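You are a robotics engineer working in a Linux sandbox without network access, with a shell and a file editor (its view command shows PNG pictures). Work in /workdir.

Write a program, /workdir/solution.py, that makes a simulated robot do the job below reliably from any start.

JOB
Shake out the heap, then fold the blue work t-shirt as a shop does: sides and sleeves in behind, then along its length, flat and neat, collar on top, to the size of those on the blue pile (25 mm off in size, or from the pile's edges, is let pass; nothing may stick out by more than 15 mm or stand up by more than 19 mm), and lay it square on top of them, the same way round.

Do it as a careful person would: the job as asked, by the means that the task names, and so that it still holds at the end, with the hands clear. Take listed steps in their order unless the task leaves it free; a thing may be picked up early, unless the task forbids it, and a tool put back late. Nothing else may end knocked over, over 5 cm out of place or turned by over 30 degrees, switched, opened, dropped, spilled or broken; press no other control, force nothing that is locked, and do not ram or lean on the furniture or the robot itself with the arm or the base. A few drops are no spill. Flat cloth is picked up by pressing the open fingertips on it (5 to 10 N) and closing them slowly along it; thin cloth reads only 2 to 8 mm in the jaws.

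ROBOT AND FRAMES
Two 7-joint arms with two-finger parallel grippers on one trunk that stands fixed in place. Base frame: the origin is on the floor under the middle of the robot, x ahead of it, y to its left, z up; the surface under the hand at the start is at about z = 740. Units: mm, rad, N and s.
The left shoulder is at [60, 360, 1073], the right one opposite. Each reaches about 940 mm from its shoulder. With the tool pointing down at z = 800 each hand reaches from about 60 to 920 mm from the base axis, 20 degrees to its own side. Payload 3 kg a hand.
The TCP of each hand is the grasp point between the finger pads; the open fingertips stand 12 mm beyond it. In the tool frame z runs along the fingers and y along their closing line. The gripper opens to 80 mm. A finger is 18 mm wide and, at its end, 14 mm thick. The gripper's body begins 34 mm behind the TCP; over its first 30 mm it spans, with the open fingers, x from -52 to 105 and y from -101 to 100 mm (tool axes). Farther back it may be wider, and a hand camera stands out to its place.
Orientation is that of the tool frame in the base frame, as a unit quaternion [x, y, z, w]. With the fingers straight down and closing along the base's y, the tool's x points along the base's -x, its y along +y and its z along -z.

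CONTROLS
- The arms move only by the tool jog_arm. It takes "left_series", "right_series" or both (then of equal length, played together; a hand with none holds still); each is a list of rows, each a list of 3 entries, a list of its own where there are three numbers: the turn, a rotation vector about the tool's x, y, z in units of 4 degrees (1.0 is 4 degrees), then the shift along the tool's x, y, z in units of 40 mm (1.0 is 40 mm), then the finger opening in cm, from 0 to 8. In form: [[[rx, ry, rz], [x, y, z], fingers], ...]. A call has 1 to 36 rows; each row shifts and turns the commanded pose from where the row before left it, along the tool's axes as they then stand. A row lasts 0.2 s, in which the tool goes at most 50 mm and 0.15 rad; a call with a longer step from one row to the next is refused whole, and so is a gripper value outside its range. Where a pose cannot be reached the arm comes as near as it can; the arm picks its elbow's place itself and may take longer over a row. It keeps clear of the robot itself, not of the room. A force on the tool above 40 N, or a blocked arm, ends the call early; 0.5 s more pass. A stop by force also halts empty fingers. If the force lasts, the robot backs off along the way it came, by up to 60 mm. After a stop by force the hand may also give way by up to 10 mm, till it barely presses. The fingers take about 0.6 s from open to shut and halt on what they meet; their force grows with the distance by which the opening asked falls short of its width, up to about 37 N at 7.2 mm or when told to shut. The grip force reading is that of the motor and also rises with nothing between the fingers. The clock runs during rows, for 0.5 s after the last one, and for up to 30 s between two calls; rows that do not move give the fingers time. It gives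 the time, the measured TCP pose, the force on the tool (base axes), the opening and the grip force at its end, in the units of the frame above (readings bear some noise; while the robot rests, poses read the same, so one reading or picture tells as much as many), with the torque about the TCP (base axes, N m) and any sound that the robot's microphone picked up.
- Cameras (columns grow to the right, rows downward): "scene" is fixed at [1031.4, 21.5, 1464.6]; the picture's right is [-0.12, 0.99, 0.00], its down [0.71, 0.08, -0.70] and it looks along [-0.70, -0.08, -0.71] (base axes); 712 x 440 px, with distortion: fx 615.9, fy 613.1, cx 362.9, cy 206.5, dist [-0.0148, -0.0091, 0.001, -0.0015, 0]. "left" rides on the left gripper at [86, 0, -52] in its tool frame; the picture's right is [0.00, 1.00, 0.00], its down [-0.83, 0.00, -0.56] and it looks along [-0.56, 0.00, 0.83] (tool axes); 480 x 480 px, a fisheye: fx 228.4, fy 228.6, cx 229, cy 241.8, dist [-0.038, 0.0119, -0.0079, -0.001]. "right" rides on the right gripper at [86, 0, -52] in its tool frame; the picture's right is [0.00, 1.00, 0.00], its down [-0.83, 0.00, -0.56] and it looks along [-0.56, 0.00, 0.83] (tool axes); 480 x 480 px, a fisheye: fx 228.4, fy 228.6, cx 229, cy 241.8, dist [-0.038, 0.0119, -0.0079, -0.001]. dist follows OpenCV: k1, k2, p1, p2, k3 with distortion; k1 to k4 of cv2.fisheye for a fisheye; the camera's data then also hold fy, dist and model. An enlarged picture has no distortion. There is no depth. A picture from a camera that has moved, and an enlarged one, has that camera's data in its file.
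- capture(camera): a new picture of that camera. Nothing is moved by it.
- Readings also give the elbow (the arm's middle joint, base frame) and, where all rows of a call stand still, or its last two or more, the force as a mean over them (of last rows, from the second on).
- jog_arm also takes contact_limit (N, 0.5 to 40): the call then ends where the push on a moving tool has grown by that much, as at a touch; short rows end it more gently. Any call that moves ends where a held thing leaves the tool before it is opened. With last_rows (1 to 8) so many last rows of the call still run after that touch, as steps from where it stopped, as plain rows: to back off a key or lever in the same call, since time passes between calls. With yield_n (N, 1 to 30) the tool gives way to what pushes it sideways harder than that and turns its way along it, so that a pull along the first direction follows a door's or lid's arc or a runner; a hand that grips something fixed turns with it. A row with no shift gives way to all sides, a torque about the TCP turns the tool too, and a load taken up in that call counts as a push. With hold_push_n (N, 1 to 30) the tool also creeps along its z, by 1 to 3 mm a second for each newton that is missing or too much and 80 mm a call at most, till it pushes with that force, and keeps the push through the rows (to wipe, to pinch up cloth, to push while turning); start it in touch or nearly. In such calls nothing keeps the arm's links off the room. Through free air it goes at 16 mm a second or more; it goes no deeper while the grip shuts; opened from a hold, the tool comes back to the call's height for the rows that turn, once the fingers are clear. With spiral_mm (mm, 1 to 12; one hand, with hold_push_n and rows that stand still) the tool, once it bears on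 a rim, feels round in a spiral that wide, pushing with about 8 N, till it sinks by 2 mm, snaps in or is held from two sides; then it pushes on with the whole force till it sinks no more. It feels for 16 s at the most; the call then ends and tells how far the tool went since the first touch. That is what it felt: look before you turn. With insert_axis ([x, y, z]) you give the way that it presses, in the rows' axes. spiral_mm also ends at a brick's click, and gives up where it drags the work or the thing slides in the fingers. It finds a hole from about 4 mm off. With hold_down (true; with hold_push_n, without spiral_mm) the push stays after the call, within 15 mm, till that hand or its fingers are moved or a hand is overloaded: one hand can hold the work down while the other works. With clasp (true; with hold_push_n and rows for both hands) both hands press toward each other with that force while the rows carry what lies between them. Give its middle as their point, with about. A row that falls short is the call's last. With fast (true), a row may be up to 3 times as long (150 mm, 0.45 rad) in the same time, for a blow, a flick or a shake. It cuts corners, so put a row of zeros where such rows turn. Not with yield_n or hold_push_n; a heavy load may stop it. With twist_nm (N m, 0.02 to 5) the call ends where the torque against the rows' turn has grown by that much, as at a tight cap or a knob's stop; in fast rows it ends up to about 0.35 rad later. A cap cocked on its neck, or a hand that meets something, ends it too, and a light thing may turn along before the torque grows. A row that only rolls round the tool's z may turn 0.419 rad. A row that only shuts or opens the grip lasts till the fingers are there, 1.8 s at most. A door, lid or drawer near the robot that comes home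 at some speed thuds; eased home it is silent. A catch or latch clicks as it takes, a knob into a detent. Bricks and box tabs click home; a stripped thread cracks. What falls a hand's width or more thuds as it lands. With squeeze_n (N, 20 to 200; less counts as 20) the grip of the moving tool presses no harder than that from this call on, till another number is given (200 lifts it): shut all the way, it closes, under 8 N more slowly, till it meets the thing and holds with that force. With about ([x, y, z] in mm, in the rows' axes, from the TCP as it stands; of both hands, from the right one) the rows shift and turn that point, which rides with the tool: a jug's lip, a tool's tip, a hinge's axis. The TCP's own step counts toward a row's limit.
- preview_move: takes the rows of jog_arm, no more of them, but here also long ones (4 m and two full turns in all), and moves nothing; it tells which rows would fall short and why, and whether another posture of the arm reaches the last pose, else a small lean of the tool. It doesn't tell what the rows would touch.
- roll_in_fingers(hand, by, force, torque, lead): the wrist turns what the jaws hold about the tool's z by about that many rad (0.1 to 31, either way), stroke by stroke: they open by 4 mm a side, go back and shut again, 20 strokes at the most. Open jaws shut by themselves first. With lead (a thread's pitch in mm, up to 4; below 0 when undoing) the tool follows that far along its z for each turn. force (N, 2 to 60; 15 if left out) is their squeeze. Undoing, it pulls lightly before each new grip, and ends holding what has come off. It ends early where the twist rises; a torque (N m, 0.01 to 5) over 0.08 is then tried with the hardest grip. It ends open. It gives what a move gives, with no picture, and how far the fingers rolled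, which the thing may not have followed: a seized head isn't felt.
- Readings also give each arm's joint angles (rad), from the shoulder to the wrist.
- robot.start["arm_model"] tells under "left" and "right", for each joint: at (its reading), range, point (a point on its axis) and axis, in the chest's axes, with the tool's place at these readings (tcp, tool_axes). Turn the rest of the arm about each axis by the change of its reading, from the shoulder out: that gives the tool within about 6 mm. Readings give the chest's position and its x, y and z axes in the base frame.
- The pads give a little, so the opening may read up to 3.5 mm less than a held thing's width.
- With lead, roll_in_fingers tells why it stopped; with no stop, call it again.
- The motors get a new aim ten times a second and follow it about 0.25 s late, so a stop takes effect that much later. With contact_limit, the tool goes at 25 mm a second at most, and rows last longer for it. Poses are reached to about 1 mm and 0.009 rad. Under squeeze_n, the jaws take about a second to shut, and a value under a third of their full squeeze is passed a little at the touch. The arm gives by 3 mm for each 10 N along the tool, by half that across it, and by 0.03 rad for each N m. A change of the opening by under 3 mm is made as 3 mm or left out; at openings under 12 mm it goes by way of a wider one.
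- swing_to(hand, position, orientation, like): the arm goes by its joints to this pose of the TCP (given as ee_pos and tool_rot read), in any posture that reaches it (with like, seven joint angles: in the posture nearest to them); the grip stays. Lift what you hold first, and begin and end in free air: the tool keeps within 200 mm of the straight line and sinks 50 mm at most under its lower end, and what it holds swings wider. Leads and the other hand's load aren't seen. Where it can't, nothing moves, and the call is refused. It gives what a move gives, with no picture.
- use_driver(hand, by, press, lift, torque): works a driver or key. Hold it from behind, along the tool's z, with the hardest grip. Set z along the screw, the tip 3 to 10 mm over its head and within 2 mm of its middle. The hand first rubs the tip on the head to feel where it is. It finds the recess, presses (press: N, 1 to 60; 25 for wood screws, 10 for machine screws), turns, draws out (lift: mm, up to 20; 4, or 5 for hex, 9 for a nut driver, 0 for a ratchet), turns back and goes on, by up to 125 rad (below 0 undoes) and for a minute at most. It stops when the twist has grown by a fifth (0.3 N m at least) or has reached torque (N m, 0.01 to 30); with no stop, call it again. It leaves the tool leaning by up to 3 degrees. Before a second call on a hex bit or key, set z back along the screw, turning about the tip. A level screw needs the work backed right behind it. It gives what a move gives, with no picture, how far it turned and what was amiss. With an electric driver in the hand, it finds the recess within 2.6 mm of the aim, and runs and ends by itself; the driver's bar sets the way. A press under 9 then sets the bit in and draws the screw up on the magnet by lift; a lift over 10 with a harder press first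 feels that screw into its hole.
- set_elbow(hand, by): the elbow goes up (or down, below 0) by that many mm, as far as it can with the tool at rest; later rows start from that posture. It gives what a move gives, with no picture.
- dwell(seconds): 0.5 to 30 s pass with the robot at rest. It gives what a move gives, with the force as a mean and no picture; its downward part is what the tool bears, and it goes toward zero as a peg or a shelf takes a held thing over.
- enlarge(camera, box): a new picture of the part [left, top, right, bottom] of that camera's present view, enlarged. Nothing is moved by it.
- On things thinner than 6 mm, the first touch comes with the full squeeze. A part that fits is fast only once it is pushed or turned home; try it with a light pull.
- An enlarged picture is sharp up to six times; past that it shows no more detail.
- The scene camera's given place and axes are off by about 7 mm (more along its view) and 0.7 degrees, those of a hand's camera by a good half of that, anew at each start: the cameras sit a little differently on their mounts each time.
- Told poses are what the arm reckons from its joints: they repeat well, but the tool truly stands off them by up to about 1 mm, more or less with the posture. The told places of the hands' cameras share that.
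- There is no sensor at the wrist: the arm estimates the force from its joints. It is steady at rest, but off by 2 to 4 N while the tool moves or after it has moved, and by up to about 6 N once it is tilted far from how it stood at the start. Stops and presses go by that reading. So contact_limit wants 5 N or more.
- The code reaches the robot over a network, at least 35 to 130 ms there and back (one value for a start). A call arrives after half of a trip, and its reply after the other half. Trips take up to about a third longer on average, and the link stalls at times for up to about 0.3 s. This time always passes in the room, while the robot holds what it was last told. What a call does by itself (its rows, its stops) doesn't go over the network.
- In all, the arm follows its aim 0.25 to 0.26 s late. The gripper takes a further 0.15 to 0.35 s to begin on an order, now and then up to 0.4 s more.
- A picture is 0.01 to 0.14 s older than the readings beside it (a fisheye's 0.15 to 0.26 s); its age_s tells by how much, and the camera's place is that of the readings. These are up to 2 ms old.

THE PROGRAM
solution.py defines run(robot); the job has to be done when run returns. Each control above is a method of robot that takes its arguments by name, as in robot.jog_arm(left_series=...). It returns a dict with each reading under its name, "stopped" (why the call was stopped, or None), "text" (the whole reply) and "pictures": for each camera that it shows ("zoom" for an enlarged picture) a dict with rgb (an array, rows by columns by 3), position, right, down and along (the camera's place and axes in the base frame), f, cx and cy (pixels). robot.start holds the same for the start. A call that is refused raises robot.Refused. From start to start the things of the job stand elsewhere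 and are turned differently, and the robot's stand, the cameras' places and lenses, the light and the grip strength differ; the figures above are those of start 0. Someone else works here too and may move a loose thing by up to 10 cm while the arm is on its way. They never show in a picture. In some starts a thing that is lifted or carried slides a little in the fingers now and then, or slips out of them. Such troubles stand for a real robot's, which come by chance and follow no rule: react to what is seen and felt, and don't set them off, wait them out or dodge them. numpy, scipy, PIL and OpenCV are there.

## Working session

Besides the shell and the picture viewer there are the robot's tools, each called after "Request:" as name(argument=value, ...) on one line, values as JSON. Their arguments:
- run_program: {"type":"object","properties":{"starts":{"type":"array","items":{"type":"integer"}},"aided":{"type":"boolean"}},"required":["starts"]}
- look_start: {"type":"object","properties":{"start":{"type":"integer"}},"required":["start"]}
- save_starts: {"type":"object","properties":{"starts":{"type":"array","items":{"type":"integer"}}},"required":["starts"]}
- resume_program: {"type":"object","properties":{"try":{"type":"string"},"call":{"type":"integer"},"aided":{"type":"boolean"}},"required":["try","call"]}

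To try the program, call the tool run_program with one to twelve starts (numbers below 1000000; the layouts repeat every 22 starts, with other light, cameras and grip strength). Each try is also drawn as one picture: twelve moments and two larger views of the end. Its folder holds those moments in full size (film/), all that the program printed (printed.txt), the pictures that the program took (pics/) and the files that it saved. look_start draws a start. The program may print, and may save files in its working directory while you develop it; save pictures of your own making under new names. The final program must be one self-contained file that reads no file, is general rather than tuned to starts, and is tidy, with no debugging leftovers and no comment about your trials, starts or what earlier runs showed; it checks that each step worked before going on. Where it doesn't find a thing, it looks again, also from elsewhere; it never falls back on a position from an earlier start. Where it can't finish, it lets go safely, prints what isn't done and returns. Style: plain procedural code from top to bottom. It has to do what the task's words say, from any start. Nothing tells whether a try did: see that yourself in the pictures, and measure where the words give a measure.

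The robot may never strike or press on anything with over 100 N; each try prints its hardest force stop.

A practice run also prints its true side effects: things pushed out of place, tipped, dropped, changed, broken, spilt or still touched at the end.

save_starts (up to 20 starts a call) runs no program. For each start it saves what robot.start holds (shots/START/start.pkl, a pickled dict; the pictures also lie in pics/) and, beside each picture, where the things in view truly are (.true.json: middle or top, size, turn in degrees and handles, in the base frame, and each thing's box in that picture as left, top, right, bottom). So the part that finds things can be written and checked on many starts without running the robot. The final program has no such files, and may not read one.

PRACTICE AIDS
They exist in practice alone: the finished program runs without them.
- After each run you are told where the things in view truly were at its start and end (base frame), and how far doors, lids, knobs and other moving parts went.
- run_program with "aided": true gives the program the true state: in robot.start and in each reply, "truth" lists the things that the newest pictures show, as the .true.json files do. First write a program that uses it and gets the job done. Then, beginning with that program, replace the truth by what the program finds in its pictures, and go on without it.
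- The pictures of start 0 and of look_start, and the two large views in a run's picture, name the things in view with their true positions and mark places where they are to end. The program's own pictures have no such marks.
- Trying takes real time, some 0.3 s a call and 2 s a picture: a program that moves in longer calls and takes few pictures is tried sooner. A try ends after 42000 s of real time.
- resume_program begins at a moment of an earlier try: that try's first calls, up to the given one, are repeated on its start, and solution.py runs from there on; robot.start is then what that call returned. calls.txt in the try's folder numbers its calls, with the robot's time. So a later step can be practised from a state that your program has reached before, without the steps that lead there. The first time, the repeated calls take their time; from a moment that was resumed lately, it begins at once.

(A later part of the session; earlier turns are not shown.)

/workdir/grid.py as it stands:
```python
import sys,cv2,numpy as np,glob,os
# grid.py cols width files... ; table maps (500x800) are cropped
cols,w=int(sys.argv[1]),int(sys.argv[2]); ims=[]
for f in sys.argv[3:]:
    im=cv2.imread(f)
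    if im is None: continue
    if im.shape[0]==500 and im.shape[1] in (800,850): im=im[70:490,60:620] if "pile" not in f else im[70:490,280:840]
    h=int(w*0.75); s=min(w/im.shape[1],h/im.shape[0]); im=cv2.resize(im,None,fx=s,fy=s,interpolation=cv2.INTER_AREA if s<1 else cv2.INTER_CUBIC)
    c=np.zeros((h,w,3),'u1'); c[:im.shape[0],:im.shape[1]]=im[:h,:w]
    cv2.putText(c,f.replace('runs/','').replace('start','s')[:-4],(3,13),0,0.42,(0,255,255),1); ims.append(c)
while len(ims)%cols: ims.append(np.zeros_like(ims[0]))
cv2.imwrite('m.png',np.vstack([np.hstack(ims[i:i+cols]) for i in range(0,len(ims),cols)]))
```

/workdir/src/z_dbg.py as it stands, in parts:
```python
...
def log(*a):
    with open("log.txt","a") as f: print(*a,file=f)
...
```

```bash
cd /workdir; cat > sm.sh <<'E'
#!/bin/bash
# sm.sh NNN starts...
r=$1; shift
for s in "$@"; do echo "== $s"; grep -hE "^\[(TRUE|smooth|packet|tail|third|strip|facedown|!!)|!!" runs/${r}_start$s/log.txt | sed -e 's/ own .*//; s/, /,/g; s/ wall=[0-9]*//; s/ mids=[^ ]*//; s/ crease=[^ ]*//; s/\([0-9]\)\.[0-9]\([],]\)/\1\2/g; s/ q=[^ ]*//g' | awk '/^\[packet/{if(p++%2==0)next} {print}' | cut -c1-230; done
E
chmod +x sm.sh; ./sm.sh 029 12 4 13 21; for s in 5 16; do grep -hE "^\[(hang|third|tail|heap|!!)" runs/029_start$s/log.txt | sed -e 's/, /,/g; s/ wall=[0-9]*//' | cut -c1-200; echo; done
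cat > fin.py <<'E'
import cv2,glob,sys,numpy as np
fs=[sorted(glob.glob(f'runs/{sys.argv[1]}_start{s}/scan*.png'),key=lambda f:int(f.split('scan')[1][:-4]))[-1] for s in sys.argv[2:]]
cv2.imwrite('m.png',np.hstack([cv2.imread(f)[:,25:-25] for f in fs]))
E
python3 fin.py 029 12 4 13 21
```

```text
== 12
[tail] t=37.1 end=[561,-111] out=[-0,1]
[third] t=58.5 fit=[151,79,-47] miss=5.2
[facedown] t=146.1 fit=[481,93,-89] miss=4.7 hemwidth=360.6 armpit=360.5 up=-90.8
[strip] t=166.4 widths=[268,276,278,274,274,272,272,272] length=676.0 up=-91.1
[packet] t=241.2 size=[318,269] widths=[272,272,270,268,266,266,266,272] up=-90.4
   jog t=250.3 rows=0 | l [383,-107,762] err=[3,3,-4] 0.6deg F=[-2,1,5] w=11.6 | r [598,-108,760] err=[-1,2,-6] 0.7deg F=[0,0,5] w=18.0 !! stopped in row 6 (left hand): the held thing left the tool; the commanded pose is now the m
[smooth] t=284.0 base=47.0 top=32.0 median=20.0 shorts=[1,-4] shift=[2,26] box=[-166,-142,180,148]
[TRUE] t=284.0 top=40.0 centre=[-8,1] corners=[[-164,145],[-150,-140],[148,-129],[156,143]] hem/cuffs=[[162,68],[138,-72],[23,38],[10,-46]] neck=[159,10]
[smooth] t=323.2 base=47.0 top=26.0 median=16.0 shorts=[-3,-4] shift=[4,25] box=[-168,-144,176,148]
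[TRUE] t=323.2 top=31.0 centre=[-7,1] corners=[[-164,145],[-152,-140],[149,-131],[156,144]] hem/cuffs=[[163,66],[139,-74],[23,39],[11,-46]] neck=[161,10]
[TRUE] t=344.3 top=31.0 centre=[-8,1] corners=[[-166,143],[-151,-142],[150,-129],[153,147]] hem/cuffs=[[161,69],[140,-71],[23,39],[12,-46]] neck=[160,13]
== 4
[tail] t=35.2 end=[619,-153] out=[0,1]
[third] t=58.2 fit=[140,25,-46] miss=5.0
[facedown] t=143.1 fit=[483,10,-91] miss=4.6 hemwidth=377.6 armpit=348.0 up=-89.4
[strip] t=163.6 widths=[266,270,274,274,268,266,268,270] length=686.1 up=-90.0
   jog t=171.4 rows=0 | r [390,16,757] err=[3,2,-4] 0.2deg F=[0,0,2] w=11.3 | l [611,-1,757] err=[0,-1,-4] 0.4deg F=[-2,1,3] w=12.0 !! stopped in row 6 (right hand): the held thing left the tool; the commanded pose is now the meas
[packet] t=230.4 size=[333,272] widths=[274,276,272,272,272,272,274,272] up=-89.0
[smooth] t=271.0 base=35.0 top=38.0 median=26.0 shorts=[1,2] shift=[-2,23] box=[-174,-142,172,148]
[TRUE] t=271.0 top=39.0 centre=[-17,-3] corners=[[-171,144],[-167,-143],[141,-133],[139,125]] hem/cuffs=[[134,51],[118,-60],[44,30],[1,-63]] neck=[154,17]
[smooth] t=310.0 base=35.0 top=30.0 median=20.0 shorts=[1,2] shift=[-2,25] box=[-176,-142,172,148]
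[TRUE] t=310.0 top=32.0 centre=[-17,-3] corners=[[-170,145],[-167,-143],[140,-139],[153,117]] hem/cuffs=[[133,49],[116,-63],[44,29],[2,-63]] neck=[156,12]
[smooth] t=349.2 base=35.0 top=28.0 median=20.0 shorts=[-1,-1] shift=[1,25] box=[-176,-142,174,148]
[TRUE] t=349.2 top=30.0 centre=[-17,-3] corners=[[-169,145],[-167,-142],[140,-142],[155,117]] hem/cuffs=[[132,48],[116,-62],[44,29],[2,-64]] neck=[159,10]
[TRUE] t=367.3 top=30.0 centre=[-17,-3] corners=[[-168,-142],[138,-144],[156,115],[-168,146]] hem/cuffs=[[133,47],[116,-64],[44,28],[1,-64]] neck=[160,9]
== 13
[tail] t=36.7 end=[575,-7] out=[0,1]
[third] t=52.9 fit=[61,164,-45] miss=5.3
[facedown] t=137.7 fit=[452,178,-89] miss=2.6 hemwidth=361.9 armpit=378.7 up=-91.8
[strip] t=160.8 widths=[284,282,280,280,280,278,281,282] length=682.4 up=-91.7
[packet] t=228.0 size=[352,276] widths=[282,274,276,276,276,276,274,280] up=-90.0
[smooth] t=269.6 base=53.0 top=28.0 median=20.0 shorts=[10,7] shift=[-9,6] box=[-170,-150,162,146]
[TRUE] t=269.6 top=43.0 centre=[-14,0] corners=[[-169,142],[-163,-146],[153,-128],[154,141]] hem/cuffs=[[148,56],[137,-77],[14,52],[16,-50]] neck=[147,-4]
[smooth] t=321.0 base=53.0 top=26.0 median=18.0 shorts=[-15,-17] shift=[16,2] box=[-168,-152,178,144]
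[TRUE] t=321.0 top=35.0 centre=[-4,-1] corners=[[-155,142],[-154,-149],[160,-129],[159,142]] hem/cuffs=[[152,54],[146,-75],[16,52],[24,-51]] neck=[167,-4]
[TRUE] t=342.0 top=35.0 centre=[-4,-2] corners=[[-153,142],[-155,-148],[160,-131],[159,140]] hem/cuffs=[[153,52],[145,-77],[17,51],[23,-52]] neck=[167,-6]
== 21
[tail] t=30.2 end=[580,-11] out=[0,1]
[third] t=47.6 fit=[136,184,-48] miss=5.2
[facedown] t=134.8 fit=[479,182,-89] miss=4.6 hemwidth=366.8 armpit=370.0 up=-90.3
[strip] t=160.0 widths=[252,260,266,268,274,272,276,274] length=679.7 up=-90.8
   jog t=171.5 rows=0 | r [382,186,757] err=[4,1,-3] 0.2deg F=[0,1,3] w=11.3 | l [596,178,756] err=[0,-1,-5] 0.3deg F=[-1,0,4] w=11.1 !! stopped in row 6 (right hand): the held thing left the tool; the commanded pose is now the me
[packet] t=235.4 size=[353,272] widths=[282,272,270,270,274,276,272,266] up=-91.1
   jog t=242.5 rows=0 | l [378,-64,759] err=[0,2,-6] 0.4deg F=[0,1,6] w=14.3 | r [596,-65,761] err=[-1,5,-5] 0.7deg F=[-1,0,4] w=17.6 !! stopped in row 6 (right hand): the held thing left the tool; the commanded pose is now the me
[smooth] t=269.8 base=45.0 top=36.0 median=24.0 shorts=[9,15] shift=[-13,15] box=[-174,-150,166,144]
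[TRUE] t=269.8 top=40.0 centre=[-21,-8] corners=[[-175,137],[-159,-156],[136,-129],[146,124]] hem/cuffs=[[131,37],[111,-121],[2,26],[2,-59]] neck=[142,-1]
[smooth] t=320.6 base=45.0 top=38.0 median=24.0 shorts=[-6,-16] shift=[12,11] box=[-166,-150,178,144]
[TRUE] t=320.6 top=38.0 centre=[-12,-8] corners=[[-159,138],[-153,-154],[146,-133],[160,124]] hem/cuffs=[[138,32],[110,-122],[3,28],[5,-59]] neck=[159,-2]
[smooth] t=362.3 base=45.0 top=30.0 median=22.0 shorts=[-7,-12] shift=[10,9] box=[-166,-150,176,144]
[TRUE] t=362.3 top=36.0 centre=[-12,-8] corners=[[-161,138],[-154,-153],[147,-135],[160,123]] hem/cuffs=[[136,33],[109,-122],[4,28],[6,-60]] neck=[160,-3]
[TRUE] t=381.8 top=36.0 centre=[-12,-8] corners=[[-154,-154],[148,-134],[160,124],[-161,139]] hem/cuffs=[[136,34],[110,-122],[4,28],[5,-60]] neck=[159,-2]
[heap] t=13.9 area=41748.0 end=[348.7,54.5] own [[475,101,744],[517,0,742],[358,71,752],[547,84,741]] neck [479,-106,744] top 885.0 open 0.12
[hang] t=28.3 own [[591,188,806],[491,154,1024],[488,105,1526],[465,167,913]] neck [543,213,1265] top 1556.0 open 0.06
[tail] t=32.3 end=[630.4,-57.2] out=[0.3,1.0] own [[613,-42,748],[483,-251,757],[492,-471,1223],[419,-159,751]] neck [420,-439,923] top 1239.0 open 0.22
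[!! setback the shirt was not taken by an end setback] t=32.3 own [[613,-42,748],[483,-251,757],[492,-471,1223],[419,-159,751]] neck [420,-439,923] top 1239.0 open 0.22
[heap] t=58.3 area=72432.0 end=[385.6,93.1] own [[567,-42,741],[474,3,797],[539,-222,792],[378,79,756]] neck [603,-168,760] top 825.0 open 0.22
[hang] t=72.6 own [[482,133,1024],[546,267,831],[521,74,877],[502,108,1527]] neck [596,138,1218] top 1558.0 open 0.1
[tail] t=77.2 end=[515.0,2.8] out=[0.1,1.0] own [[480,-261,750],[516,16,742],[537,-169,741],[501,-461,1215]] neck [562,-445,880] top 1232.0 open 0.25
[third] t=97.8 fit=[92.8,156.5,-44.5] miss=4.6 own [[534,-12,742],[355,237,936],[699,34,741],[321,-365,764]] neck [551,-308,742] top 964.0 open 0.51
[!! RECOVERED] t=112.3 own [[561,176,892],[562,216,1320],[593,-310,1137],[509,-346,836]] neck [567,-404,1204] top 1350.0 open 0.17
[!! setback test drop ('left',) setback] t=115.4 own [[539,-304,742],[479,-381,742],[586,-406,1141],[484,-376,841]] neck [526,-413,1213] top 1350.0 open 0.07
[heap] t=139.3 area=81620.0 end=[406.9,101.5] own [[474,52,742],[502,114,742],[582,-297,741],[469,-18,794]] neck [581,-279,773] top 833.0 open 0.24
[hang] t=158.3 own [[521,149,1476],[475,152,1481],[570,225,976],[473,88,993]] neck [537,160,934] top 1564.0 open 0.07
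[tail] t=162.3 end=[596.1,-179.1] out=[-0.6,0.8] own [[488,-420,1136],[467,-458,1140],[547,-147,779],[539,-280,741]] neck [496,-164,753] top 1245.0 open 0.16
[!! setback the shirt was not taken by an end setback] t=162.3 own [[488,-420,1136],[467,-458,1140],[547,-147,779],[539,-280,741]] neck [496,-164,753] top 1245.0 open 0.16
[heap] t=188.3 area=75000.0 end=[463.4,118.2] own [[605,-293,781],[641,-256,779],[547,16,741],[400,-5,746]] neck [467,90,751] top 856.0 open 0.24
[hang] t=202.6 own [[541,81,954],[516,233,902],[500,87,1252],[524,72,1406]] neck [511,118,1537] top 1560.0 open 0.07
[tail] t=206.6 end=[464.5,-127.4] out=[-0.1,1.0] own [[588,-215,742],[444,-112,753],[546,-518,924],[541,-451,989]] neck [500,-444,1210] top 1236.0 open 0.17
[!! setback the shirt was not taken by an end setback] t=206.6 own [[588,-215,742],[444,-112,753],[546,-518,924],[541,-451,989]] neck [500,-444,1210] top 1236.0 open 0.17

[heap] t=14.4 area=45496.0 end=[566.7,111.4] own [[701,94,744],[689,-15,742],[583,122,752],[756,45,741]] neck [606,-91,744] top 885.0 open 0.12
[hang] t=33.8 own [[624,210,810],[538,119,1027],[545,101,1526],[539,110,910]] neck [517,200,1264] top 1560.0 open 0.07
[tail] t=37.8 end=[692.6,-35.2] out=[0.1,1.0] own [[680,-38,743],[527,-258,761],[546,-474,1223],[510,-145,748]] neck [481,-443,919] top 1237.0 open 0.21
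[third] t=55.0 fit=[185.7,171.8,-47.2] miss=6.3 own [[470,239,968],[567,26,742],[389,-356,746],[764,19,741]] neck [619,-322,742] top 982.0 open 0.46
[!! RECOVERED] t=68.9 own [[654,207,1356],[629,189,958],[629,-353,836],[683,-313,1141]] neck [659,-423,1204] top 1367.0 open 0.13
[!! setback test drop ('right',) setback] t=72.0 own [[655,207,1356],[586,108,964],[709,174,748],[608,251,823]] neck [618,258,690] top 1366.0 open 0.07
[heap] t=97.4 area=84612.0 end=[502.9,-316.9] own [[669,118,742],[700,-89,803],[634,-251,743],[571,-144,763]] neck [509,-263,772] top 812.0 open 0.26
[hang] t=112.0 own [[642,204,877],[571,158,936],[543,144,1287],[553,197,1178]] neck [561,124,1540] top 1569.0 open 0.06
[tail] t=116.0 end=[656.6,-59.2] out=[0.0,1.0] own [[652,-55,742],[537,-162,749],[547,-444,939],[490,-407,828]] neck [548,-447,1204] top 1239.0 open 0.16
[third] t=134.1 fit=[106.0,284.3,-51.2] miss=9.5 own [[466,231,966],[714,102,744],[517,-354,741],[553,-186,741]] neck [413,-352,785] top 980.0 open 0.38
[!! RECOVERED] t=148.1 own [[653,203,1349],[684,-219,1174],[702,-412,1040],[600,17,858]] neck [649,-305,893] top 1361.0 open 0.12
[!! setback test drop ('left','right') setback] t=151.4 own [[574,-134,763],[802,-328,742],[705,-374,741],[633,-20,741]] neck [634,-350,742] top 837.0 open 0.2
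[heap] t=168.7 area=65224.0 end=[618.8,-15.7] own [[574,-134,763],[802,-328,742],[705,-374,741],[633,-20,741]] neck [634,-350,742] top 837.0 open 0.2
[hang] t=187.3 own [[689,148,1071],[550,81,825],[572,181,878],[561,111,1515]] neck [556,203,1197] top 1554.0 open 0.08
[tail] t=191.3 end=[545.3,-113.3] out=[0.2,1.0] own [[673,-333,757],[543,-161,741],[529,-116,751],[554,-472,1202]] neck [546,-342,870] top 1231.0 open 0.18
[!! setback the shirt was not taken by an end setback] t=191.3 own [[673,-333,757],[543,-161,741],[529,-116,751],[554,-472,1202]] neck [546,-342,870] top 1231.0 open 0.18
```

View /workdir/m.png

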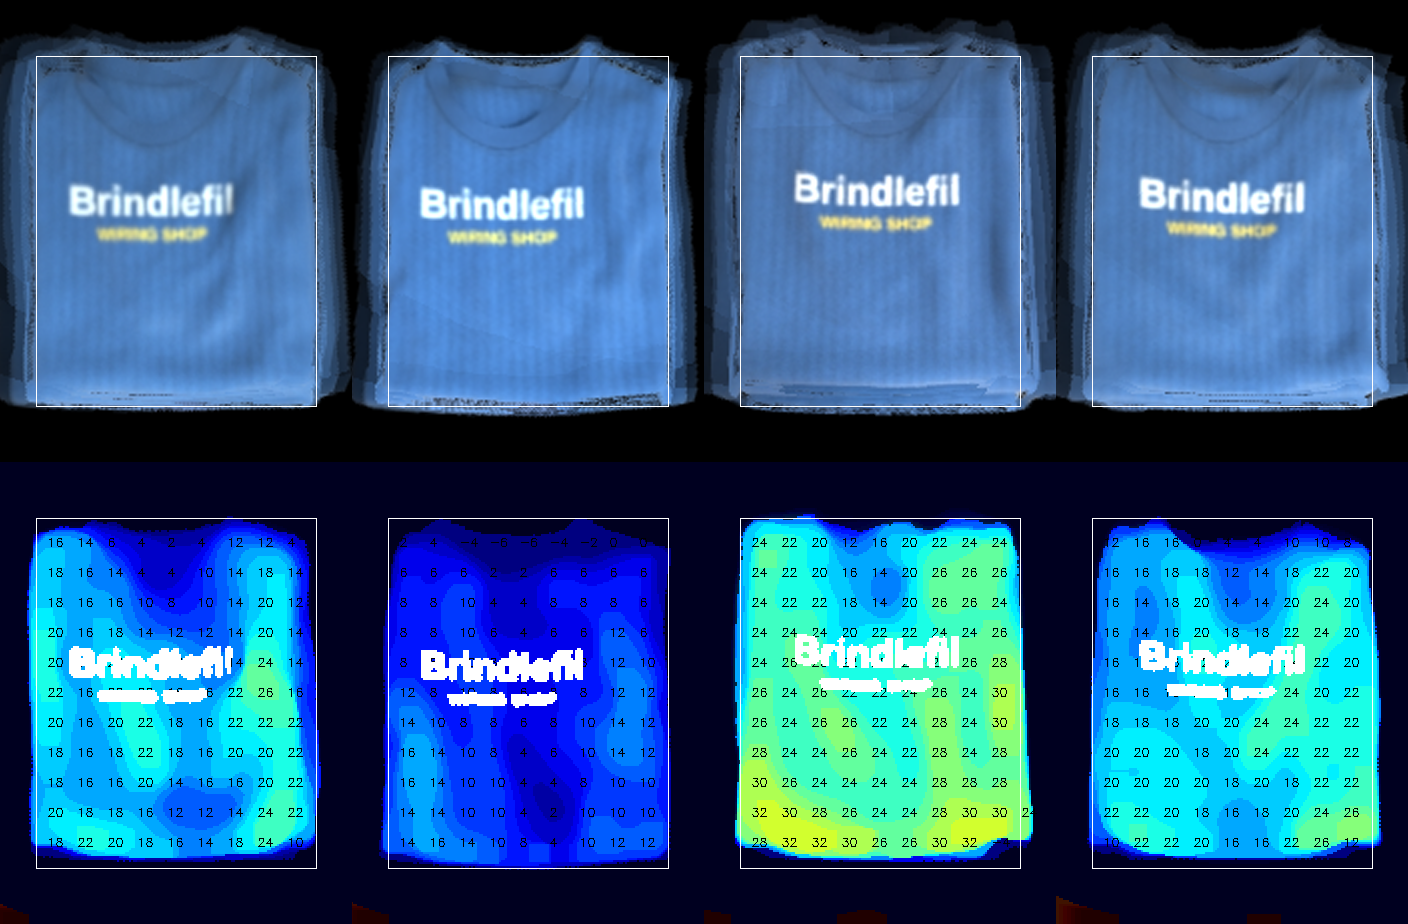

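```bash
cd /workdir && for d in runs/02[789]_start*; do echo $d $(grep -hE "^\[(open|facedown)" $d/log.txt | sed -e 's/.* open //'); done; python3 - <<'E'
import pickle,glob,cv2,numpy as np
ims=[]
for f in ('runs/029_start13/views_pile3.pkl','runs/029_start21/views_pile4.pkl'):
    V=pickle.load(open(f,'rb')); print([c[2]-787 for c in V[2][0]['corners']])
    ims.append(np.hstack([cv2.resize(np.clip(V[0][k]['raw'][...,::-1]*1.3,0,255).astype('u1')[:380],None,fx=1.38,fy=1.38,interpolation=cv2.INTER_CUBIC) for k in (1,3,5)]))
cv2.imwrite('m2.png',np.vstack(ims))
E
python3 grid.py 4 500 runs/029_start{12,13}/d0[789]*.png runs/029_start{12,13}/d10*.png
```

```text
runs/027_start0 0.79 0.75 0.75
runs/027_start15
runs/027_start19 0.77 0.76 0.76
runs/027_start20 0.79 0.76 0.73
runs/027_start4 0.79 0.75 0.73
runs/027_start8 0.8 0.76 0.75
runs/028_start0 0.8 0.76 0.74
runs/028_start12 0.77 0.74 0.74
runs/028_start15
runs/028_start16
runs/028_start19 0.77 0.74 0.72
runs/028_start5
runs/029_start12 0.8 0.75 0.74
runs/029_start13 0.8 0.75 0.77
runs/029_start16
runs/029_start21 0.79 0.75 0.75
runs/029_start4 0.78 0.74 0.73
runs/029_start5
[7.0, 17.0, 7.0, 11.0]
[14.0, 19.0, 15.0, 12.0]
```

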